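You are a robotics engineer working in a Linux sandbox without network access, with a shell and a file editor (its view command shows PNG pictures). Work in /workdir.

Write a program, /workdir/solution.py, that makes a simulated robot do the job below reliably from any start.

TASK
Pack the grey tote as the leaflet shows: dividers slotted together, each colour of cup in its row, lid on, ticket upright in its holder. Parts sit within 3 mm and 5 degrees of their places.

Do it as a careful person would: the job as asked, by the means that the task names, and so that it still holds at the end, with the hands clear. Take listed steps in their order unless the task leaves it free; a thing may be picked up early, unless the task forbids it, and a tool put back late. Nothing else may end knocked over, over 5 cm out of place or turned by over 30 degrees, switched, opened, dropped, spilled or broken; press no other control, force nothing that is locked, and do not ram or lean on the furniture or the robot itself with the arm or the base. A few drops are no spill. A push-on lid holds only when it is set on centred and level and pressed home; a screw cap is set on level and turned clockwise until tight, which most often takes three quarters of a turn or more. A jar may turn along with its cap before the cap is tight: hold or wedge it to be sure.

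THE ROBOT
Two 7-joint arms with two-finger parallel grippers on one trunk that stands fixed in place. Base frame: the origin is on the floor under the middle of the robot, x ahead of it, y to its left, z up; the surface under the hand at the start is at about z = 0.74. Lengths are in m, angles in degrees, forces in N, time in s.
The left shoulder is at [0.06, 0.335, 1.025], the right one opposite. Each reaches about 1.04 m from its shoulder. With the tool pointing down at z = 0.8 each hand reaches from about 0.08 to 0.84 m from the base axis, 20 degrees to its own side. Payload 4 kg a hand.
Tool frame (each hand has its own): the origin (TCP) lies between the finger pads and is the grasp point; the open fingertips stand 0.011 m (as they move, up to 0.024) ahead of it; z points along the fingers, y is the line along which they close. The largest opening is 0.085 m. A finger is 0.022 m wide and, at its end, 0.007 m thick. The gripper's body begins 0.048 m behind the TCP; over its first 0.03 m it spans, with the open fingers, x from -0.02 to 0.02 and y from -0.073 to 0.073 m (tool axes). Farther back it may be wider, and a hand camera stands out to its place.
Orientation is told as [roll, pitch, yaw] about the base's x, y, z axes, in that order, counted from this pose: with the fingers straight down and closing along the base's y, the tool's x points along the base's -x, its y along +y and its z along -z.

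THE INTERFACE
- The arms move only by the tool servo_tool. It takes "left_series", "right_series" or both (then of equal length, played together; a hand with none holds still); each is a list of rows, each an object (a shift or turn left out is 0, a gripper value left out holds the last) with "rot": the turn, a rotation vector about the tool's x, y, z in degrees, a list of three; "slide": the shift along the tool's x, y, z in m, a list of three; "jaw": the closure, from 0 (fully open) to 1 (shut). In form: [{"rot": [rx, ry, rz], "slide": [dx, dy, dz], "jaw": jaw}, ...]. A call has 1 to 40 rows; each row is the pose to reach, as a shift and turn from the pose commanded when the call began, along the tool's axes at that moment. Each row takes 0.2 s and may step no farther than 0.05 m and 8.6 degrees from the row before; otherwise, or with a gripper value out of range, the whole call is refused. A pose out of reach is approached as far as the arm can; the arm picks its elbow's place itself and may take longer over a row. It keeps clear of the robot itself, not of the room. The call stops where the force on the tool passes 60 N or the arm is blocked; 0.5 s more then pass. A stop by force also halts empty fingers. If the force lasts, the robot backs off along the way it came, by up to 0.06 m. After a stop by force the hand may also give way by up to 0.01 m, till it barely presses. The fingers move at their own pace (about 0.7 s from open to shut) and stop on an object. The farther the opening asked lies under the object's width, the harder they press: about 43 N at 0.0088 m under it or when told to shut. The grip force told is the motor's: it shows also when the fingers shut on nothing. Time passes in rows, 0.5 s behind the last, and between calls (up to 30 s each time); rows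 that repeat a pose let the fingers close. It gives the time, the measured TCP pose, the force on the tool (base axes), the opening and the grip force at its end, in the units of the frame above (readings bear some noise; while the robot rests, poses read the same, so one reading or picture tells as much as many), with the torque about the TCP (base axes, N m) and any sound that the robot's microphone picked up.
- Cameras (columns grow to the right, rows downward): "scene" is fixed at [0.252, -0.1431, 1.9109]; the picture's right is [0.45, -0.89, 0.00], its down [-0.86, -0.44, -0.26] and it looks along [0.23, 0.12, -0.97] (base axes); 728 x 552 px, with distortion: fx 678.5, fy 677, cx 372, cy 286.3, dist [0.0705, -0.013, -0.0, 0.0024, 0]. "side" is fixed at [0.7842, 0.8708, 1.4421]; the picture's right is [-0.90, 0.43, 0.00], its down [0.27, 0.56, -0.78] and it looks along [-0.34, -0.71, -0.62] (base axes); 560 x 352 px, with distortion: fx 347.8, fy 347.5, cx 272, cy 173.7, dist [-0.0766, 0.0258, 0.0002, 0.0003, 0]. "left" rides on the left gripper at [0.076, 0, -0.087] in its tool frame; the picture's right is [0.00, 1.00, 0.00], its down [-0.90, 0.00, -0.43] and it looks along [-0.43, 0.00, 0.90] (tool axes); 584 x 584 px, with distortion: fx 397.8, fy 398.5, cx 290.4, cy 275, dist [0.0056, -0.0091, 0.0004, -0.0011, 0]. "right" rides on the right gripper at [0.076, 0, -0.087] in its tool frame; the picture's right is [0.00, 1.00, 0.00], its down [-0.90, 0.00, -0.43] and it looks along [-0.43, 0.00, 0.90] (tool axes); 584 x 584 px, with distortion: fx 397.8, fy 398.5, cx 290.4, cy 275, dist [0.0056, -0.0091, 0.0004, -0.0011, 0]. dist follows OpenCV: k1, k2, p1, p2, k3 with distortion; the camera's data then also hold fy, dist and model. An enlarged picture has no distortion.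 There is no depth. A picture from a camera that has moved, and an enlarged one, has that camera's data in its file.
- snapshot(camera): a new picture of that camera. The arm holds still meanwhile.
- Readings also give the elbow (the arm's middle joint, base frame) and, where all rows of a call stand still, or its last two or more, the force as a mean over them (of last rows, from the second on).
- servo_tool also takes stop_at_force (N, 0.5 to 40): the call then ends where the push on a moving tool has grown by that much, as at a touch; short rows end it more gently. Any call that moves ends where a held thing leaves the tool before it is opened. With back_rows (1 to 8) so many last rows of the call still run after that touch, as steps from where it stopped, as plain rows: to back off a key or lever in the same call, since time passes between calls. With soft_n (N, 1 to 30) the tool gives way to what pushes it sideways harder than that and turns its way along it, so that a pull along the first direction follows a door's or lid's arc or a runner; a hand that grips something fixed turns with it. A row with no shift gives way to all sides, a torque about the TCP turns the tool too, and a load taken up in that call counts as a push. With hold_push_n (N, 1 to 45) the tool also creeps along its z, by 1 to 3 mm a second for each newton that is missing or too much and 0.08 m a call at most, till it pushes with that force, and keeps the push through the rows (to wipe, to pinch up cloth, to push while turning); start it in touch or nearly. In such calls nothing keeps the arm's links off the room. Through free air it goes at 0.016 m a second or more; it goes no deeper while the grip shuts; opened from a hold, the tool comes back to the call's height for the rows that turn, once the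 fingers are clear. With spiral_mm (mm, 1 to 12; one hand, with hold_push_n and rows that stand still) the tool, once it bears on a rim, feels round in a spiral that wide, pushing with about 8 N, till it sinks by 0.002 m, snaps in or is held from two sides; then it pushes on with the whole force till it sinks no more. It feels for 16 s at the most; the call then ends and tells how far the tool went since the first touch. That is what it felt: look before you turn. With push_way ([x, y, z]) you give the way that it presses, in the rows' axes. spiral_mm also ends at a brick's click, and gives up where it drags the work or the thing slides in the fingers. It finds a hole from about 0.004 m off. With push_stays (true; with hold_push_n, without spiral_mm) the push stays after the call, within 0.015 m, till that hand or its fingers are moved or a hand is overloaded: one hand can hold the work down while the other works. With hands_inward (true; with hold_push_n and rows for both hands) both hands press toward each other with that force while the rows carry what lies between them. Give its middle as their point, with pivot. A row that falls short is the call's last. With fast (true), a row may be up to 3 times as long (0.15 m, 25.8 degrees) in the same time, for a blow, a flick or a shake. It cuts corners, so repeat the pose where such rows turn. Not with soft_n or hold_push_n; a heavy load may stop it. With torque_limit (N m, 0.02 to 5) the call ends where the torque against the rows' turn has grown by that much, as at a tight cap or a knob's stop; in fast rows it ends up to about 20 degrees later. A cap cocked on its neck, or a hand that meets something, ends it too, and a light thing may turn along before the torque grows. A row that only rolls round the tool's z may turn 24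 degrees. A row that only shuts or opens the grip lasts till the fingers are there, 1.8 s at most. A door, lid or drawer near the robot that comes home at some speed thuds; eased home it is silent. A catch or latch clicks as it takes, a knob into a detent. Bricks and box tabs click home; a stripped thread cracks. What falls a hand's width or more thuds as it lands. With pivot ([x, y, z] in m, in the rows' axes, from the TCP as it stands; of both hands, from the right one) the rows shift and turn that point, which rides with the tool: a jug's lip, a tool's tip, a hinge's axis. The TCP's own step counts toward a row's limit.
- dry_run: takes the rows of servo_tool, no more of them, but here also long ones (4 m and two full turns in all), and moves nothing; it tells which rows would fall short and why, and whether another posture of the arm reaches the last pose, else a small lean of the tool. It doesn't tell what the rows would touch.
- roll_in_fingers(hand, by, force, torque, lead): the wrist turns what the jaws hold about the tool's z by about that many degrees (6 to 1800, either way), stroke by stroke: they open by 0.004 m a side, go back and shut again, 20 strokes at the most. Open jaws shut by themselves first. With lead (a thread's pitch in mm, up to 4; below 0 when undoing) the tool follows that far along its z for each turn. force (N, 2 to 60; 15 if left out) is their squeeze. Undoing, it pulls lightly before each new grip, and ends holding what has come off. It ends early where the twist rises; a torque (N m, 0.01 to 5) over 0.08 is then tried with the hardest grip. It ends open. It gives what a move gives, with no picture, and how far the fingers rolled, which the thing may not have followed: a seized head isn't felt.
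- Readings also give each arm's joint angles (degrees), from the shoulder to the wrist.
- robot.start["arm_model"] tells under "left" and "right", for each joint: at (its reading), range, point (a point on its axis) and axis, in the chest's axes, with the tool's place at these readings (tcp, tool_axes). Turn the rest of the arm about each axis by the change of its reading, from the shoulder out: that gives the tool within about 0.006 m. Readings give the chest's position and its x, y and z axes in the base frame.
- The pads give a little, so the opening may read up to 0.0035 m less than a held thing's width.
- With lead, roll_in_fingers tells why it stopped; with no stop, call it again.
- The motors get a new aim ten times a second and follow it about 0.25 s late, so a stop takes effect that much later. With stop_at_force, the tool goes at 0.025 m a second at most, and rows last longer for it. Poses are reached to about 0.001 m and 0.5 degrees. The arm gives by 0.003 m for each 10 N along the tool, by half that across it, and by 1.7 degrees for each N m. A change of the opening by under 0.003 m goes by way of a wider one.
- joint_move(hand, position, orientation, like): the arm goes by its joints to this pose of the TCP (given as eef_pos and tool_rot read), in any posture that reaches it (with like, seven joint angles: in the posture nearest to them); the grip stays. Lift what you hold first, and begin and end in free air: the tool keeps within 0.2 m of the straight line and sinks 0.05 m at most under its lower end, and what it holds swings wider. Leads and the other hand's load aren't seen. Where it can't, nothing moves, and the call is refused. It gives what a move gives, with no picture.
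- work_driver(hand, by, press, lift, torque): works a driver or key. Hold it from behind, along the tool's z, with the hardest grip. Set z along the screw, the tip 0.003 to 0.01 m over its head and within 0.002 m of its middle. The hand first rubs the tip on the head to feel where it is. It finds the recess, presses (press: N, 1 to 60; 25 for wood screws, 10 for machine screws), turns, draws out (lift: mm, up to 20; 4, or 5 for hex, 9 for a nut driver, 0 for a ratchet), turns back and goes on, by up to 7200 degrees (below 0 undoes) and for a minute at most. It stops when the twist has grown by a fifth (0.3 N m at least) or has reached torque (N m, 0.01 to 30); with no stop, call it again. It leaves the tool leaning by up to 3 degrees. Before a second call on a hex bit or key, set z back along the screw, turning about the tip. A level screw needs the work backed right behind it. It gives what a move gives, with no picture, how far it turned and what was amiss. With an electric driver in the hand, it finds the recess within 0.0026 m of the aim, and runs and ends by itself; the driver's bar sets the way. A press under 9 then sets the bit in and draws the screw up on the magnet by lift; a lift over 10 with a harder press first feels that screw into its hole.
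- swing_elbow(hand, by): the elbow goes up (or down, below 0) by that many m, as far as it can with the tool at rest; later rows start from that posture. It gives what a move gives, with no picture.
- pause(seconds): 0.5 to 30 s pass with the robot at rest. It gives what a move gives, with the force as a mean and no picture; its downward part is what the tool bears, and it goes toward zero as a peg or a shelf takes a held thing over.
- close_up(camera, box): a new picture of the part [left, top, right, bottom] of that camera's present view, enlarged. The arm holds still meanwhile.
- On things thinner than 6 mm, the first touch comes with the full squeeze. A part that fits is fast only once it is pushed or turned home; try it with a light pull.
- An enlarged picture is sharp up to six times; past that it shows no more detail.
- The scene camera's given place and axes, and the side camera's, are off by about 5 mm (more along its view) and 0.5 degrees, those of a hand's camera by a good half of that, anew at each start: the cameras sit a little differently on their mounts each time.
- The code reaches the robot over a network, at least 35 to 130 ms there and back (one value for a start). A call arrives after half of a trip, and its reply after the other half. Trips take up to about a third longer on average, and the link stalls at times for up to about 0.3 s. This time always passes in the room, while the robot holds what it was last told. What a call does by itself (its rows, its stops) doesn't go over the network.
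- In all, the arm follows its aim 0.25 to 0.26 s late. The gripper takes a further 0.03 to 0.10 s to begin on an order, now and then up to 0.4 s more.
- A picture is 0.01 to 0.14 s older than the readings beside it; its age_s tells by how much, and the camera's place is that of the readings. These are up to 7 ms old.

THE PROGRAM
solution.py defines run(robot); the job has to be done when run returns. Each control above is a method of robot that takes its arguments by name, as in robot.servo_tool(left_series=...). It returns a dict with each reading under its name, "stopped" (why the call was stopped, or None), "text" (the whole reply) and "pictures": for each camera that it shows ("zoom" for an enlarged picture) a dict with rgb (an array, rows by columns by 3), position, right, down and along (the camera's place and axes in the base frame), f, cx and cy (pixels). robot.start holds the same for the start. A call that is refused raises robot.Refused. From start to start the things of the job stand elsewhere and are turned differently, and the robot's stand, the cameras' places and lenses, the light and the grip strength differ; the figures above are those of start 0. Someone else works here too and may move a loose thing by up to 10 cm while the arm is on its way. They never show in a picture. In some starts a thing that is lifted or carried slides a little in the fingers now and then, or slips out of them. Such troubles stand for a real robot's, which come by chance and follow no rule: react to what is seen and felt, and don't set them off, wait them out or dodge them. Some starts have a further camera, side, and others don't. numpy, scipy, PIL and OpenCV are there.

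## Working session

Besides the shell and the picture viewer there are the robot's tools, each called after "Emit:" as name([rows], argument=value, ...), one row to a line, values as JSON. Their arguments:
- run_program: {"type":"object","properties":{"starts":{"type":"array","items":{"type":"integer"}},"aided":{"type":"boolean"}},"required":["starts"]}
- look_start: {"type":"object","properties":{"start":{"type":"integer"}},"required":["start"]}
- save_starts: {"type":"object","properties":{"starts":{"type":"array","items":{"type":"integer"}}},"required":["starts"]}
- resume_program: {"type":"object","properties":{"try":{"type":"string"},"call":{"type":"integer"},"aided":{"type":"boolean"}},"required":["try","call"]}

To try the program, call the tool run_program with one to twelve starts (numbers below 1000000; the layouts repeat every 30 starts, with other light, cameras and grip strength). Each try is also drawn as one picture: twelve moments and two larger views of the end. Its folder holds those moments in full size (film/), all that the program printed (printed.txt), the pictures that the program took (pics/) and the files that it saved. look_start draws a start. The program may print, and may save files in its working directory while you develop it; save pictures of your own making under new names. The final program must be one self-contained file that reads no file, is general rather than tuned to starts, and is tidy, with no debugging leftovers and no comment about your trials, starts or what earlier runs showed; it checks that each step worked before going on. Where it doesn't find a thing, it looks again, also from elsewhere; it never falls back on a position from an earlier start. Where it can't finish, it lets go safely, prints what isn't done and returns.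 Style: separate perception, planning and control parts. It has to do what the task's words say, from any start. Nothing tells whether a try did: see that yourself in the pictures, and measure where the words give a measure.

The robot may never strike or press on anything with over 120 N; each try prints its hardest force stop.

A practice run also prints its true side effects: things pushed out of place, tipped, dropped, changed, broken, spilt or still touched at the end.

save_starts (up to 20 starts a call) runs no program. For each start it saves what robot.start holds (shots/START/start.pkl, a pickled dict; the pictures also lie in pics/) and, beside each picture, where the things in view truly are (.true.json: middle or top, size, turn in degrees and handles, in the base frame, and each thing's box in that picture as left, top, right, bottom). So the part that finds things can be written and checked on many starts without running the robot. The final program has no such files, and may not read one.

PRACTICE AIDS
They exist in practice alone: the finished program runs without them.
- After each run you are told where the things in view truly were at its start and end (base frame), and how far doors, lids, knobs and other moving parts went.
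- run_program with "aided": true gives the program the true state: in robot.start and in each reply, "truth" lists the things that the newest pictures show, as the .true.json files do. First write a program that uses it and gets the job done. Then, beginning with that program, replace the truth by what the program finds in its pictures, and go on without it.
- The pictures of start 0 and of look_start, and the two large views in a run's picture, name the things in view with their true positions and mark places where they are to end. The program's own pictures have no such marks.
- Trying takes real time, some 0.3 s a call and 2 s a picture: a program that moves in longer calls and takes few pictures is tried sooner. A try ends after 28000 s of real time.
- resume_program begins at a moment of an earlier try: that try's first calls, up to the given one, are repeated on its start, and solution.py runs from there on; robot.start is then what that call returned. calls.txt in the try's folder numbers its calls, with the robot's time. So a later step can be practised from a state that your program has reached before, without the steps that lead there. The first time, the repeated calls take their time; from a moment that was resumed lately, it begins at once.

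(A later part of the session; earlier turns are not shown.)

Emit:
run_program(starts=[1,2,3,5,7,11,13,18], aided=true)

```text
start 1: the program ran to its end; ended at 253 s after 187 calls; force stops 0; side effects: none; picture: runs/010_start1/film.png
truly, at the start (base frame, m): grey tote middle [0.587, -0.019, 0.769], turned 25.0 degrees; long divider middle [0.523, 0.353, 0.766], turned -89.0 degrees; long divider middle [0.549, 0.353, 0.766], turned -89.0 degrees; short divider middle [0.443, 0.389, 0.766], turned -89.0 degrees; short divider middle [0.469, 0.39, 0.766], turned -89.0 degrees; short divider middle [0.496, 0.352, 0.766], turned -89.0 degrees; white tasting cup middle [0.52, -0.528, 0.761], turned 15.0 degrees; white tasting cup middle [0.443, -0.539, 0.763], turned -74.0 degrees; white tasting cup middle [0.663, -0.24, 0.771], turned -73.0 degrees; white tasting cup middle [0.727, -0.528, 0.761], turned 12.0 degrees; green tasting cup middle [0.572, -0.238, 0.771], turned -16.0 degrees; green tasting cup middle [0.685, -0.416, 0.771], turned -32.0 degrees; green tasting cup middle [0.641, -0.497, 0.763], turned 144.0 degrees; green tasting cup middle [0.492, -0.176, 0.761], turned 1.0 degrees; blue tasting cup middle [0.556, -0.356, 0.771], turned -14.0 degrees; blue tasting cup middle [0.824, -0.336, 0.761], turned 104.0 degrees
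truly, at the end (base frame, m): grey tote middle [0.587, -0.019, 0.769], turned 25.0 degrees; long divider middle [0.523, 0.353, 0.766], turned -89.0 degrees; long divider middle [0.549, 0.353, 0.766], turned -89.0 degrees; short divider middle [0.443, 0.389, 0.766], turned -89.0 degrees; short divider middle [0.469, 0.39, 0.766], turned -89.0 degrees; short divider middle [0.496, 0.352, 0.766], turned -89.0 degrees; white tasting cup middle [0.52, -0.528, 0.761], turned 15.0 degrees; white tasting cup middle [0.443, -0.539, 0.763], turned -74.0 degrees; white tasting cup middle [0.663, -0.24, 0.771], turned -73.0 degrees; white tasting cup middle [0.727, -0.528, 0.761], turned 12.0 degrees; green tasting cup middle [0.568, -0.239, 0.771], turned -15.0 degrees; green tasting cup middle [0.685, -0.416, 0.771], turned -32.0 degrees; green tasting cup middle [0.641, -0.497, 0.763], turned 144.0 degrees; green tasting cup middle [0.492, -0.176, 0.761], turned 1.0 degrees; blue tasting cup middle [0.552, -0.363, 0.771], turned -16.0 degrees; blue tasting cup middle [0.824, -0.336, 0.761], turned 104.0 degrees
F [-0.4, -1.0, -0.7] w 0.0851 [  3  -2  37 107   1  75  94] 
r [ 0.47   -0.1527  1.1172] err [ 1.4  3.2 -4.6] [-0.5  0.5  0.1] F [0.3, 0.7, -0.3] w 0.085 [-25  28 -67  76  15  84  52] 
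r [ 0.6766 -0.4327  1.1007] err [ 0.9  0.1 -4.9] [-0.3  0.3 -0.1] F [-0.1, 0.3, -0.3] w 0.085 [-38  48 -63  46  30  88  87] 
r [ 0.3  -0.5   1.05] err [ 3.2  2.8 -1.5] [ 0.2 -0.2  0.5] F [0.5, -0.4, 1.1] w 0.085 [-113    3  -79  106    3   74   93] 
r [ 0.556 -0.356  0.863] err [ 0.  -3.7  2.1] [-0.1  0.  -0.2] F [0.6, 0.6, -0.1] w 0.0592 [-14  37 -16  91  13  54  -7] 
r [ 0.556 -0.206  0.883] err [-4.2 -1.8  0.7] [ 0.2 -0.3  0.2] F [-0.1, -0.5, 0.1] w 0.0441 [  3  37 -17  88  12  57 -23] 
r [ 0.5587 -0.3557  0.8628] err [ 1.  -1.9  3.9] [ 0.  -0.1 -0. ] F [-0.6, 0.1, -1.4] w 0.0599 [-14  38 -17  90  12  54  -7] 
r [ 0.557 -0.357  0.883] err [ 4.3  2.2 -0.3] [ 0.2  0.1 -0. ] F [0.4, 0.3, 0.4] w 0.0442 [-14  37 -18  88  12  57  -7] 
r [ 0.56  -0.355  0.869] err [-0.9 -4.3  0.5] [ 0.  0. -0.] F [0.1, 0.2, -1.0] w 0.0436 [-13  37 -16  90  12  54  -6] 
r [ 0.56  -0.355  0.809] err [1.8 1.1 3.6] [-0.2 -0.  -0. ] F [0.6, 0.9, -0.1] w 0.0436 [-12  42 -14  93  13  46  -8] 
r [ 0.56  -0.354  0.869] err [-3.5 -1.2 -2.8] [0.  0.  0.1] F [0.2, 0.2, 0.1] w 0.0438 [-13  37 -16  91  12  54  -6] 
r [ 0.554 -0.354  0.883] err [-0.2 -4.7 -0.4] [ 0.  -0.2 -0. ] F [0.0, -0.6, -0.5] w 0.044 [-12  35 -14  90  10  55  -5] 
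r [ 0.554 -0.204  0.883] err [-1.6  4.4 -2.4] [-0.1 -0.1 -0.1] F [0.1, 0.9, -0.4] w 0.044 [  6  37 -15  87  11  57 -24] 
r [ 0.5505 -0.3553  0.8489] err [ 1.7 -2.7  3.1] [-0.1 -0.  -0. ] F [-0.1, -0.2, -0.3] w 0.0596 [-11  38 -13  93  10  51  -5] 
r [ 0.557 -0.358  0.883] err [ 2.  -1.6 -4.2] [-0.1 -0.2  0.2] F [0.2, -0.2, -0.8] w 0.0441 [-11  36 -12  90   9  55  -4] 
r [ 0.557 -0.208  0.883] err [-4.2  1.1  4.4] [0.1 0.1 0.2] F [-0.7, 0.1, -0.7] w 0.0441 [  5  36 -14  87  10  58 -22] 
r [ 0.554 -0.357  0.883] err [-2.  -5.6 -2.7] [ 0.1 -0.1  0.2] F [0.2, 0.0, 0.3] w 0.044 [-12  35 -12  91   8  55  -3] 
r [ 0.554 -0.357  0.823] err [-0.9  3.8 -0.9] [-0.1 -0.1 -0. ] F [0.3, 0.3, 0.1] w 0.044 [ -9  40 -10  94   9  46  -5] 
r [ 0.5512 -0.3635  0.917 ] err [-1.6 -1.8 -5. ] [-0.   0.3 -0.1] F [1.5, 0.0, -1.0] w 0.0596 [-11  32 -11  89   7  60  -1] 
r [ 0.568 -0.091  0.869] err [ 4.1 -3.3 -2.3] [-0.2 -0.1 -0.4] F [0.4, -0.8, -0.4] w 0.0439 [ 20  44  -8  76   7  61 -30] 
-1 -4/xy[ 3. -1.] -2 0/xy[-4.  0.] -2 -2 -1 1 3 1/xy[ 5. -1.] 2 -1/xy[-4.  0.] -1/xy[-4. -1.] miss 1/xy[-4. -0.] -0

start 2: the program ran to its end; ended at 260 s after 193 calls; force stops 0; side effects: none; picture: runs/010_start2/film.png
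truly, at the start (base frame, m): grey tote middle [0.605, 0.057, 0.769], turned -102.0 degrees; long divider middle [0.52, 0.371, 0.766], turned -90.0 degrees; long divider middle [0.547, 0.371, 0.766], turned -90.0 degrees; short divider middle [0.44, 0.408, 0.766], turned -90.0 degrees; short divider middle [0.467, 0.408, 0.766], turned -90.0 degrees; short divider middle [0.494, 0.371, 0.766], turned -90.0 degrees; white tasting cup middle [0.705, -0.411, 0.771], turned -27.0 degrees; white tasting cup middle [0.534, -0.125, 0.761], turned 4.0 degrees; white tasting cup middle [0.446, 0.001, 0.763], turned -168.0 degrees; white tasting cup middle [0.541, -0.492, 0.763], turned -169.0 degrees; green tasting cup middle [0.636, -0.144, 0.763], turned 29.0 degrees; green tasting cup middle [0.625, -0.269, 0.771], turned 31.0 degrees; green tasting cup middle [0.559, -0.382, 0.771], turned 142.0 degrees; green tasting cup middle [0.459, -0.196, 0.771], turned -149.0 degrees; blue tasting cup middle [0.48, -0.421, 0.771], turned 2.0 degrees; blue tasting cup middle [0.707, -0.126, 0.763], turned 4.0 degrees
truly, at the end (base frame, m): grey tote middle [0.605, 0.057, 0.769], turned -102.0 degrees; long divider middle [0.52, 0.371, 0.766], turned -90.0 degrees; long divider middle [0.547, 0.371, 0.766], turned -90.0 degrees; short divider middle [0.44, 0.408, 0.766], turned -90.0 degrees; short divider middle [0.467, 0.408, 0.766], turned -90.0 degrees; short divider middle [0.494, 0.371, 0.766], turned -90.0 degrees; white tasting cup middle [0.705, -0.411, 0.771], turned -27.0 degrees; white tasting cup middle [0.534, -0.125, 0.761], turned 4.0 degrees; white tasting cup middle [0.446, 0.001, 0.763], turned -168.0 degrees; white tasting cup middle [0.541, -0.492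, 0.763], turned -169.0 degrees; green tasting cup middle [0.636, -0.144, 0.763], turned 29.0 degrees; green tasting cup middle [0.625, -0.262, 0.771], turned 45.0 degrees; green tasting cup middle [0.559, -0.382, 0.771], turned 142.0 degrees; green tasting cup middle [0.459, -0.196, 0.771], turned -149.0 degrees; blue tasting cup middle [0.48, -0.421, 0.771], turned 2.0 degrees; blue tasting cup middle [0.707, -0.126, 0.763], turned 4.0 degrees
l [0.3  0.5  1.05] err [2.9 3.  0.1] [-0.3 -0.5  0. ] F [0.1, -0.2, 0.8] w 0.0852 [-31  -1   5 107   0  74  96] 
r [ 0.47   -0.4327  1.1172] err [-1.1  3.1  3.4] [0.1 0.  0. ] F [0.1, 0.7, 0.9] w 0.0853 [-61  32 -71  71  16  95  86] 
r [ 0.6466 -0.1527  1.1007] err [ 0.8 -7.5 -0.7] [-0.  -0.1  0.1] F [0.0, 0.4, 0.3] w 0.0853 [-16  39 -59  60  29  76  59] 
r [ 0.624 -0.267  0.883] err [ 0.2 -0.1 -5.1] [ 0.3 -0.  -0.1] F [-0.1, -0.1, -0.3] w 0.0454 [ -3  45 -17  74  13  64 -15] 
r [ 0.625 -0.118  0.869] err [-3.4 -2.  -2.5] [-0.4 -0.4 -0. ] F [0.7, 0.3, -1.1] w 0.0451 [ 13  49 -16  66  14  66 -30] 
r [ 0.621 -0.117  0.869] err [ 2.8 -2.9  0.6] [-0.3 -0.   0.1] F [0.4, -0.3, -1.5] w 0.0451 [ 13  50 -16  65  13  67 -29] 
r [ 0.621 -0.268  0.883] err [ 0.7 -4.3 -2. ] [-0.1  0.1  0.2] F [-0.1, -2.2, -1.2] w 0.0454 [ -3  44 -16  74  13  64 -15] 
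r [ 0.621 -0.268  0.883] err [-1.9  0.6 -5.1] [ 0.1  0.  -0. ] F [-0.9, 0.5, -0.3] w 0.0454 [ -3  44 -18  75  14  63 -16] 
r [ 0.625 -0.265  0.883] err [-2.4  4.  -1.7] [ 0.1 -0.2  0. ] F [-0.1, 0.3, -1.6] w 0.0455 [ -2  44 -16  74  12  64 -16] 
r [ 0.625 -0.115  0.883] err [ 3.5 -4.5 -1.7] [-0.2  0.  -0.2] F [0.3, -0.4, -0.6] w 0.0455 [ 13  50 -16  63  13  70 -28] 
r [ 0.626 -0.112  0.883] err [2.5 2.7 4.1] [-0.2  0.1  0. ] F [0.1, 0.2, -0.8] w 0.0452 [ 15  49 -14  61  11  71 -28] 
r [ 0.626 -0.262  0.883] err [-1.3 -2.6 -5.3] [0.1 0.  0.1] F [-0.3, -0.4, -0.1] w 0.0452 [ -1  44 -14  73  11  64 -14] 
r [ 0.622 -0.265  0.869] err [-4.1  1.3  1.8] [ 0.1 -0.1  0.1] F [0.2, -1.2, -0.2] w 0.0444 [ -1  44 -14  76  11  62 -14] 
r [ 0.626 -0.113  0.869] err [ 3.2 -2.6 -0.1] [-0.2  0.  -0.3] F [0.9, 0.3, -0.7] w 0.0437 [ 16  50  -9  63   8  68 -26] 
-1 -0 -0 -0 -4/xy[-4. -1.] -0 1 1/xy[5. 0.] 3 1 -0 2/xy[ 3. -0.] 1/xy[5. 0.] 1 0 -4

start 3: the program ran to its end; ended at 278 s after 194 calls; force stops 0; side effects: none; picture: runs/010_start3/film.png
truly, at the start (base frame, m): grey tote middle [0.566, -0.041, 0.769], turned -17.0 degrees; long divider middle [0.602, 0.313, 0.766], turned -94.0 degrees; long divider middle [0.629, 0.312, 0.766], turned -94.0 degrees; short divider middle [0.525, 0.356, 0.766], turned -94.0 degrees; short divider middle [0.552, 0.354, 0.766], turned -94.0 degrees; short divider middle [0.576, 0.315, 0.766], turned -94.0 degrees; white tasting cup middle [0.421, -0.266, 0.763], turned -87.0 degrees; white tasting cup middle [0.495, -0.42, 0.771], turned 161.0 degrees; white tasting cup middle [0.514, -0.588, 0.761], turned 11.0 degrees; white tasting cup middle [0.619, -0.573, 0.763], turned -66.0 degrees; green tasting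 cup middle [0.654, -0.341, 0.771], turned 152.0 degrees; green tasting cup middle [0.733, -0.592, 0.763], turned -172.0 degrees; green tasting cup middle [0.754, -0.482, 0.771], turned 60.0 degrees; green tasting cup middle [0.886, -0.372, 0.763], turned 68.0 degrees; blue tasting cup middle [0.636, -0.442, 0.771], turned 64.0 degrees; blue tasting cup middle [0.511, -0.242, 0.763], turned 103.0 degrees
truly, at the end (base frame, m): grey tote middle [0.566, -0.041, 0.769], turned -17.0 degrees; long divider middle [0.602, 0.313, 0.766], turned -94.0 degrees; long divider middle [0.629, 0.312, 0.766], turned -94.0 degrees; short divider middle [0.525, 0.356, 0.766], turned -94.0 degrees; short divider middle [0.552, 0.354, 0.766], turned -94.0 degrees; short divider middle [0.576, 0.315, 0.766], turned -94.0 degrees; white tasting cup middle [0.421, -0.266, 0.763], turned -87.0 degrees; white tasting cup middle [0.495, -0.42, 0.771], turned 161.0 degrees; white tasting cup middle [0.514, -0.588, 0.761], turned 11.0 degrees; white tasting cup middle [0.619, -0.573, 0.763], turned -66.0 degrees; green tasting cup middle [0.654, -0.341, 0.771], turned 152.0 degrees; green tasting cup middle [0.733, -0.592, 0.763], turned -172.0 degrees; green tasting cup middle [0.754, -0.482, 0.771], turned 60.0 degrees; green tasting cup middle [0.886, -0.372, 0.763], turned 68.0 degrees; blue tasting cup middle [0.636, -0.442, 0.771], turned 64.0 degrees; blue tasting cup middle [0.512, -0.241, 0.763], turned 105.0 degrees
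0 1 -1 1 -0 5/t3 -0 1 -1/xy[3. 0.] 0 0 -0 0 -1 -0 1

start 5: the program ran to its end; ended at 266 s after 187 calls; force stops 0; side effects: none; picture: runs/010_start5/film.png
truly, at the start (base frame, m): grey tote middle [0.6, 0.063, 0.769], turned -168.0 degrees; long divider middle [0.585, 0.352, 0.766], turned -90.0 degrees; long divider middle [0.611, 0.352, 0.766], turned -90.0 degrees; short divider middle [0.505, 0.39, 0.766], turned -90.0 degrees; short divider middle [0.532, 0.39, 0.766], turned -90.0 degrees; short divider middle [0.558, 0.352, 0.766], turned -90.0 degrees; white tasting cup middle [0.52, -0.481, 0.763], turned -111.0 degrees; white tasting cup middle [0.656, -0.487, 0.763], turned 173.0 degrees; white tasting cup middle [0.509, -0.215, 0.771], turned 91.0 degrees; white tasting cup middle [0.793, -0.476, 0.763], turned -53.0 degrees; green tasting cup middle [0.455, -0.302, 0.761], turned -92.0 degrees; green tasting cup middle [0.789, -0.327, 0.771], turned -71.0 degrees; green tasting cup middle [0.563, -0.379, 0.771], turned -169.0 degrees; green tasting cup middle [0.785, -0.134, 0.763], turned -23.0 degrees; blue tasting cup middle [0.55, -0.114, 0.763], turned 145.0 degrees; blue tasting cup middle [0.788, 0.039, 0.763], turned 74.0 degrees
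truly, at the end (base frame, m): grey tote middle [0.6, 0.063, 0.769], turned -168.0 degrees; long divider middle [0.585, 0.352, 0.766], turned -90.0 degrees; long divider middle [0.611, 0.352, 0.766], turned -90.0 degrees; short divider middle [0.505, 0.39, 0.766], turned -90.0 degrees; short divider middle [0.532, 0.39, 0.766], turned -90.0 degrees; short divider middle [0.558, 0.352, 0.766], turned -90.0 degrees; white tasting cup middle [0.52, -0.481, 0.763], turned -111.0 degrees; white tasting cup middle [0.656, -0.487, 0.763], turned 173.0 degrees; white tasting cup middle [0.511, -0.218, 0.771], turned 99.0 degrees; white tasting cup middle [0.793, -0.476, 0.763], turned -53.0 degrees; green tasting cup middle [0.455, -0.302, 0.761], turned -92.0 degrees; green tasting cup middle [0.789, -0.327, 0.771], turned -71.0 degrees; green tasting cup middle [0.56, -0.368, 0.771], turned -165.0 degrees; green tasting cup middle [0.785, -0.134, 0.763], turned -23.0 degrees; blue tasting cup middle [0.55, -0.114, 0.763], turned 145.0 degrees; blue tasting cup middle [0.788, 0.039, 0.763], turned 74.0 degrees
0.4] [-0.   0.3 -0.3] F [-1.1, -0.1, 0.2] w 0.085 [-38  46 -58  46  25  87  90] 
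r [ 0.3  -0.5   1.05] err [ 3.9 -2.   0.7] [ 0.2 -0.3  0.3] F [-0.2, -0.8, 0.0] w 0.085 [-88   1 -52 105   0  74  96] 
r [ 0.563 -0.379  0.883] err [2.3 3.5 0.8] [ 0.1 -0.1  0.1] F [-0.1, 0.0, -0.7] w 0.0448 [-14  36 -13  88   9  57  -2] 
r [ 0.563 -0.229  0.883] err [ 2.6 -5.6  0.1] [-0.2  0.2 -0.1] F [0.1, -1.6, -0.7] w 0.0448 [  3  38 -12  86   9  58 -18] 
r [ 0.564 -0.381  0.869] err [ 3.6 -0.4 -4.3] [ 0.   0.1 -0.2] F [-0.5, 0.5, -0.3] w 0.0437 [-14  38 -12  88   9  55  -2] 
r [ 0.564 -0.231  0.869] err [-5.5 -0.4  2.2] [ 0.  -0.2  0.2] F [-0.1, -0.5, -0.9] w 0.0437 [  4  37 -12  88   9  55 -18] 
r [ 0.564 -0.381  0.869] err [2.1 2.1 3.9] [-0.1 -0.   0.1] F [1.1, -0.6, 0.5] w 0.0437 [-13  38 -13  88  10  56  -2] 
r [ 0.565 -0.229  0.883] err [ 3.  -3.7 -2.5] [-0.2  0.2  0.1] F [0.4, -0.2, 0.1] w 0.0439 [  4  38 -11  85   8  58 -17] 
r [ 0.565 -0.379  0.883] err [-5.3  0.4  4.2] [ 0.2 -0.  -0.2] F [0.2, 1.1, 0.7] w 0.0439 [-14  36 -12  88   8  57  -1] 
r [ 0.559 -0.38   0.883] err [2.  5.3 0.8] [ 0.  -0.1 -0. ] F [-0.5, 0.5, -0.7] w 0.0442 [-12  36 -12  89   8  56  -1] 
r [ 0.562 -0.374  0.869] err [-0.3  4.3  1.4] [ 0.  0. -0.] F [0.9, 0.4, -0.6] w 0.0436 [-11  37 -11  89   8  55  -2] 
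r [ 0.559 -0.22   0.883] err [ 6.  -2.1 -2.2] [ 0.2  0.  -0. ] F [-0.5, 0.2, 0.6] w 0.0441 [  5  38 -11  86   8  57 -18] 
r [ 0.559 -0.37   0.883] err [-3.6  0.   2.1] [-0.2  0.  -0.3] F [-0.3, 0.1, 0.1] w 0.0441 [-11  35 -10  90   7  56  -2] 
r [ 0.556 -0.22   0.869] err [-2.6 -0.3 -3.8] [ 0.   0.4 -0. ] F [-0.1, -0.1, -1.0] w 0.0438 [  7  38  -9  89   7  54 -18] 
r [ 0.556 -0.37   0.869] err [2.1 2.1 4.6] [-0.1 -0.   0.1] F [-0.6, 0.5, -0.9] w 0.0438 [-11  36 -10  90   7  54  -2] 
r [ 0.561 -0.219  0.869] err [ 3.9  3.7 -3.2] [ 0.1 -0.  -0.1] F [-0.2, 0.1, -0.4] w 0.044 [  7  39  -9  87   6  55 -18] 
r [ 0.561 -0.369  0.869] err [ 1.4 -3.9 -1.3] [0.1 0.  0.1] F [0.9, 0.2, -0.6] w 0.044 [-11  37 -10  89   7  54  -1] 
r [ 0.565 -0.373  0.883] err [0.2 4.9 2.3] [ 0.  -0.1 -0. ] F [0.3, -0.6, -0.1] w 0.0439 [-10  36  -8  88   6  57   0] 
r [ 0.5624 -0.3676  0.9166] err [-1.8  0.7 -5.9] [-0.  -0.1 -0. ] F [-0.9, 0.0, -0.5] w 0.0596 [-10  34  -9  87   6  60  -1] 
r [ 0.507 -0.218  0.869] err [-3.4  5.4  0.9] [ 0.1  0.  -0. ] F [0.4, 0.9, -0.4] w 0.0452 [  9  32  -8  99   5  50 -20] 
-2 -5 2 1 0/xy[-4. -0.] -1/xy[ 5. -1.] 1 -5 2 -2/xy[ 7. -1.] 1/xy[-4. -0.] 1 0/xy[-4.  0.] miss 2 -1/xy[ 4. -0.]

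start 7: the program ran to its end; ended at 244 s after 187 calls; force stops 0; side effects: none; picture: runs/010_start7/film.png
truly, at the start (base frame, m): grey tote middle [0.52, 0.07, 0.769], turned -90.0 degrees; long divider middle [0.423, 0.412, 0.766], turned -87.0 degrees; long divider middle [0.45, 0.413, 0.766], turned -87.0 degrees; short divider middle [0.342, 0.446, 0.766], turned -87.0 degrees; short divider middle [0.368, 0.447, 0.766], turned -87.0 degrees; short divider middle [0.397, 0.411, 0.766], turned -87.0 degrees; white tasting cup middle [0.368, -0.027, 0.763], turned 5.0 degrees; white tasting cup middle [0.497, -0.337, 0.771], turned 44.0 degrees; white tasting cup middle [0.595, -0.17, 0.771], turned 38.0 degrees; white tasting cup middle [0.679, -0.398, 0.763], turned 11.0 degrees; green tasting cup middle [0.477, -0.1, 0.763], turned -161.0 degrees; green tasting cup middle [0.653, -0.01, 0.763], turned 179.0 degrees; green tasting cup middle [0.587, -0.289, 0.771], turned 60.0 degrees; green tasting cup middle [0.771, -0.187, 0.763], turned -119.0 degrees; blue tasting cup middle [0.307, -0.229, 0.761], turned 84.0 degrees; blue tasting cup middle [0.501, -0.43, 0.763], turned 112.0 degrees
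truly, at the end (base frame, m): grey tote middle [0.52, 0.07, 0.769], turned -90.0 degrees; long divider middle [0.423, 0.412, 0.766], turned -87.0 degrees; long divider middle [0.45, 0.413, 0.766], turned -87.0 degrees; short divider middle [0.342, 0.446, 0.766], turned -87.0 degrees; short divider middle [0.368, 0.447, 0.766], turned -87.0 degrees; short divider middle [0.397, 0.411, 0.766], turned -87.0 degrees; white tasting cup middle [0.368, -0.027, 0.763], turned 5.0 degrees; white tasting cup middle [0.507, -0.346, 0.771], turned 45.0 degrees; white tasting cup middle [0.595, -0.17, 0.771], turned 38.0 degrees; white tasting cup middle [0.679, -0.398, 0.763], turned 11.0 degrees; green tasting cup middle [0.477, -0.1, 0.763], turned -161.0 degrees; green tasting cup middle [0.653, -0.01, 0.763], turned 179.0 degrees; green tasting cup middle [0.517, -0.241, 0.771], turned 63.0 degrees; green tasting cup middle [0.771, -0.187, 0.763], turned -119.0 degrees; blue tasting cup middle [0.307, -0.229, 0.761], turned 84.0 degrees; blue tasting cup middle [0.501, -0.43, 0.763], turned 112.0 degrees
l [0.5643 0.0727 1.1482] err [-3.4  3.7  0.9] [0.2 0.2 0. ] F [-0.5, 0.1, 0.1] w 0.085 [ 14  26 -13  56  -4  85  66] 
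l [0.3  0.5  1.05] err [-0.7 -4.6  1.4] [-0.3 -0.1 -0.2] F [0.6, -0.2, -0.3] w 0.085 [-23  -2  12 108   0  74  95] 
r [ 0.47   -0.1527  1.1172] err [ 0.9  3.2 -3.3] [-0.1  0.5 -0.1] F [0.1, -1.0, 0.0] w 0.0848 [-13  20 -40  76   0  83  65] 
r [ 0.497 -0.337  0.869] err [-3.9 -0.4  1.9] [ 0.2 -0.2 -0.2] F [0.4, 1.2, -0.7] w 0.0441 [ -5  29  -5 104   3  47  -2] 
r [ 0.499 -0.338  0.869] err [1.8 2.6 3.7] [ 0.1 -0.2  0.1] F [-0.5, 0.1, 0.0] w 0.044 [ -5  30  -5 102   3  48  -2] 
r [ 0.501 -0.34   0.809] err [3.2 1.1 2.2] [-0.1 -0.2 -0.1] F [0.6, 0.1, -0.4] w 0.0439 [ -3  36  -3 105   3  39  -1] 
r [ 0.508 -0.191  0.869] err [ 4.1 -3.8  0.6] [-0.2  0.1 -0.2] F [-1.0, -0.6, -2.1] w 0.0436 [ 15  33  -3  96   2  51 -18] 
r [ 0.508 -0.341  0.869] err [-3.1  2.9 -0.7] [ 0.1  0.1 -0.2] F [-0.4, 0.3, -0.6] w 0.0436 [ -3  30  -2 102   2  48   0] 
r [ 0.503 -0.339  0.823] err [-2.4  3.8 -0. ] [-0.1  0.1 -0. ] F [0.0, 0.6, 0.1] w 0.044 [ -2  34  -2 106   2  40  -1] 
r [ 0.505 -0.344  0.869] err [-1.3 -2.9  3.9] [ 0.2 -0.3 -0.4] F [-0.7, 1.6, 0.0] w 0.044 [ -4  30  -2 102   1  48   1] 
r [ 0.505 -0.194  0.869] err [ 1.   2.9 -2.7] [-0.3 -0.2 -0. ] F [-0.5, 0.3, -1.1] w 0.044 [ 16  33  -2  98   2  50 -19] 
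r [ 0.503 -0.196  0.883] err [ 1.8  3.5 -1.4] [ 0.1 -0.2  0. ] F [0.0, -0.5, -1.2] w 0.0443 [ 16  31  -2  97   1  52 -18] 
r [ 0.503 -0.346  0.883] err [-4.1  1.5  2.8] [ 0.3 -0.1  0. ] F [-0.4, 0.3, -0.6] w 0.0443 [ -3  28  -1 102   0  50   2] 
r [ 0.501 -0.346  0.809] err [ 1.4 -2.8 -3.6] [-0.1  0.   0. ] F [0.5, 0.0, -0.9] w 0.0436 [ -3  36  -1 106   1  38   2] 
miss -5 -2/xy[9. 0.] 1/xy[ 4. -1.] 1 1/xy[6. 0.] -1 -1 -2 -0 -0 2 1 -2 1 -0/xy[ 5. -0.]

start 11: the program ran to its end; ended at 256 s after 193 calls; force stops 0; side effects: none; picture: runs/010_start11/film.png
truly, at the start (base frame, m): grey tote middle [0.706, -0.049, 0.769], turned -178.0 degrees; long divider middle [0.577, 0.325, 0.766], turned -94.0 degrees; long divider middle [0.604, 0.323, 0.766], turned -94.0 degrees; short divider middle [0.501, 0.368, 0.766], turned -94.0 degrees; short divider middle [0.527, 0.366, 0.766], turned -94.0 degrees; short divider middle [0.551, 0.327, 0.766], turned -94.0 degrees; white tasting cup middle [0.532, -0.144, 0.763], turned -119.0 degrees; white tasting cup middle [0.731, -0.585, 0.763], turned 158.0 degrees; white tasting cup middle [0.711, -0.498, 0.771], turned 179.0 degrees; white tasting cup middle [0.973, -0.426, 0.763], turned -126.0 degrees; green tasting cup middle [0.506, -0.329, 0.771], turned 107.0 degrees; green tasting cup middle [0.64, -0.466, 0.771], turned 55.0 degrees; green tasting cup middle [0.744, -0.229, 0.763], turned -176.0 degrees; green tasting cup middle [0.651, -0.336, 0.771], turned -12.0 degrees; blue tasting cup middle [0.553, -0.584, 0.763], turned -71.0 degrees; blue tasting cup middle [0.878, -0.413, 0.761], turned 95.0 degrees
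truly, at the end (base frame, m): grey tote middle [0.706, -0.049, 0.769], turned -178.0 degrees; long divider middle [0.577, 0.325, 0.766], turned -94.0 degrees; long divider middle [0.604, 0.323, 0.766], turned -94.0 degrees; short divider middle [0.501, 0.368, 0.766], turned -94.0 degrees; short divider middle [0.527, 0.366, 0.766], turned -94.0 degrees; short divider middle [0.551, 0.327, 0.766], turned -94.0 degrees; white tasting cup middle [0.532, -0.144, 0.763], turned -119.0 degrees; white tasting cup middle [0.731, -0.585, 0.763], turned 158.0 degrees; white tasting cup middle [0.711, -0.498, 0.771], turned 179.0 degrees; white tasting cup middle [0.973, -0.426, 0.763], turned -126.0 degrees; green tasting cup middle [0.512, -0.33, 0.771], turned 105.0 degrees; green tasting cup middle [0.64, -0.466, 0.771], turned 55.0 degrees; green tasting cup middle [0.744, -0.229, 0.763], turned -176.0 degrees; green tasting cup middle [0.651, -0.336, 0.771], turned -12.0 degrees; blue tasting cup middle [0.553, -0.584, 0.763], turned -71.0 degrees; blue tasting cup middle [0.878, -0.413, 0.761], turned 95.0 degrees
r [ 0.505 -0.178  0.869] err [ 0.5 -1.1 -4.1] [-0.3 -0.   0.2] F [0.4, -1.8, -0.7] w 0.0441 [ 18  33  -1  97   1  50 -19] 
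0 -1 -0/xy[3. 0.] 1 -0 1/xy[-3. -1.] -2/xy[-5. -0.] 2 1/xy[4. 0.] 1/xy[-3. -0.] -0 1 -2 2 -6/t2/xy[ 6. -0.] 0

start 13: the program ran to its end; ended at 277 s after 193 calls; force stops 0; side effects: none; picture: runs/010_start13/film.png
truly, at the start (base frame, m): grey tote middle [0.701, -0.011, 0.769], turned -72.0 degrees; long divider middle [0.575, 0.3, 0.766], turned -89.0 degrees; long divider middle [0.602, 0.301, 0.766], turned -89.0 degrees; short divider middle [0.495, 0.337, 0.766], turned -89.0 degrees; short divider middle [0.522, 0.337, 0.766], turned -89.0 degrees; short divider middle [0.549, 0.3, 0.766], turned -89.0 degrees; white tasting cup middle [0.465, -0.351, 0.761], turned 93.0 degrees; white tasting cup middle [0.886, -0.38, 0.761], turned 91.0 degrees; white tasting cup middle [0.618, -0.203, 0.763], turned -176.0 degrees; white tasting cup middle [0.826, -0.495, 0.763], turned -14.0 degrees; green tasting cup middle [0.799, -0.205, 0.763], turned -135.0 degrees; green tasting cup middle [0.676, -0.503, 0.763], turned 156.0 degrees; green tasting cup middle [0.516, -0.139, 0.763], turned 47.0 degrees; green tasting cup middle [0.798, -0.304, 0.771], turned -101.0 degrees; blue tasting cup middle [0.65, -0.36, 0.771], turned -12.0 degrees; blue tasting cup middle [0.639, -0.426, 0.771], turned -178.0 degrees
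truly, at the end (base frame, m): grey tote middle [0.701, -0.011, 0.769], turned -72.0 degrees; long divider middle [0.575, 0.3, 0.766], turned -89.0 degrees; long divider middle [0.602, 0.301, 0.766], turned -89.0 degrees; short divider middle [0.495, 0.337, 0.766], turned -89.0 degrees; short divider middle [0.522, 0.337, 0.766], turned -89.0 degrees; short divider middle [0.549, 0.3, 0.766], turned -89.0 degrees; white tasting cup middle [0.465, -0.351, 0.761], turned 93.0 degrees; white tasting cup middle [0.886, -0.38, 0.761], turned 91.0 degrees; white tasting cup middle [0.618, -0.203, 0.763], turned -176.0 degrees; white tasting cup middle [0.826, -0.495, 0.763], turned -14.0 degrees; green tasting cup middle [0.799, -0.205, 0.763], turned -135.0 degrees; green tasting cup middle [0.676, -0.503, 0.763], turned 156.0 degrees; green tasting cup middle [0.516, -0.139, 0.763], turned 47.0 degrees; green tasting cup middle [0.798, -0.304, 0.771], turned -101.0 degrees; blue tasting cup middle [0.644, -0.363, 0.771], turned -15.0 degrees; blue tasting cup middle [0.638, -0.433, 0.771], turned -175.0 degrees
l [0.5643 0.0727 1.1482] err [1.5 3.9 1.2] [0.1 0.  0.2] F [-0.5, -1.1, 0.1] w 0.085 [ 14  27 -13  55  -3  85  66] 
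l [0.3  0.5  1.05] err [ 1.3 -4.  -2.8] [-0.3 -0.1 -0.2] F [0.5, 0.7, -0.4] w 0.085 [-24  -1  11 108   0  74  95] 
r [ 0.65  -0.36   0.863] err [-0.1  2.6 -3.1] [-0.1  0.3  0. ] F [-0.3, 0.2, 0.6] w 0.0594 [ -8  48 -11  68   9  64  -3] 
1 1 0 24 1 -1 -4 3/t3 -0 -1 -1 -2 0 1 1/xy[-4.  0.] -2

start 18: the program ran to its end; ended at 278 s after 193 calls; force stops 0; side effects: none; picture: runs/010_start18/film.png
truly, at the start (base frame, m): grey tote middle [0.606, 0.039, 0.769], turned 82.0 degrees; long divider middle [0.512, 0.354, 0.766], turned -88.0 degrees; long divider middle [0.539, 0.355, 0.766], turned -88.0 degrees; short divider middle [0.432, 0.389, 0.766], turned -88.0 degrees; short divider middle [0.458, 0.39, 0.766], turned -88.0 degrees; short divider middle [0.486, 0.353, 0.766], turned -88.0 degrees; white tasting cup middle [0.754, -0.354, 0.771], turned -174.0 degrees; white tasting cup middle [0.534, -0.253, 0.771], turned 74.0 degrees; white tasting cup middle [0.64, -0.138, 0.763], turned -92.0 degrees; white tasting cup middle [0.769, -0.447, 0.763], turned -19.0 degrees; green tasting cup middle [0.448, 0.016, 0.763], turned 99.0 degrees; green tasting cup middle [0.608, -0.23, 0.771], turned -154.0 degrees; green tasting cup middle [0.593, -0.476, 0.763], turned 9.0 degrees; green tasting cup middle [0.757, -0.242, 0.771], turned 104.0 degrees; blue tasting cup middle [0.648, -0.299, 0.771], turned -94.0 degrees; blue tasting cup middle [0.682, -0.486, 0.761], turned -160.0 degrees
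truly, at the end (base frame, m): grey tote middle [0.606, 0.039, 0.769], turned 82.0 degrees; long divider middle [0.512, 0.354, 0.766], turned -88.0 degrees; long divider middle [0.539, 0.355, 0.766], turned -88.0 degrees; short divider middle [0.432, 0.389, 0.766], turned -88.0 degrees; short divider middle [0.458, 0.39, 0.766], turned -88.0 degrees; short divider middle [0.486, 0.353, 0.766], turned -88.0 degrees; white tasting cup middle [0.754, -0.354, 0.771], turned -174.0 degrees; white tasting cup middle [0.539, -0.256, 0.771], turned 75.0 degrees; white tasting cup middle [0.64, -0.138, 0.763], turned -92.0 degrees; white tasting cup middle [0.769, -0.447, 0.763], turned -19.0 degrees; green tasting cup middle [0.448, 0.016, 0.763], turned 99.0 degrees; green tasting cup middle [0.608, -0.23, 0.771], turned -154.0 degrees; green tasting cup middle [0.593, -0.476, 0.763], turned 9.0 degrees; green tasting cup middle [0.757, -0.242, 0.771], turned 104.0 degrees; blue tasting cup middle [0.648, -0.299, 0.771], turned -94.0 degrees; blue tasting cup middle [0.682, -0.486, 0.761], turned -160.0 degrees
r [ 0.535 -0.101  0.869] err [ 2.3 -3.3 -0.6] [-0.1 -0.2 -0.1] F [0.0, -0.3, -0.3] w 0.0439 [  4  45 -37  83  30  62 -48] 
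r [ 0.538 -0.102  0.869] err [3.4 2.  0.8] [-0.   0.1  0.3] F [-1.2, 0.5, -0.1] w 0.0441 [  6  45 -36  82  28  62 -46] 
r [ 0.533 -0.253  0.869] err [-4.4 -2.  -2. ] [-0.1  0.4 -0.3] F [0.1, -0.6, 0.1] w 0.044 [-13  39 -35  95  26  55 -31] 
3 -1 2 -1 0 1 0 0/xy[-3. -1.] -1/xy[ 4. -0.] 1 1 1 1/xy[ 6. -0.] 0/xy[3. 0.] -1 1
```

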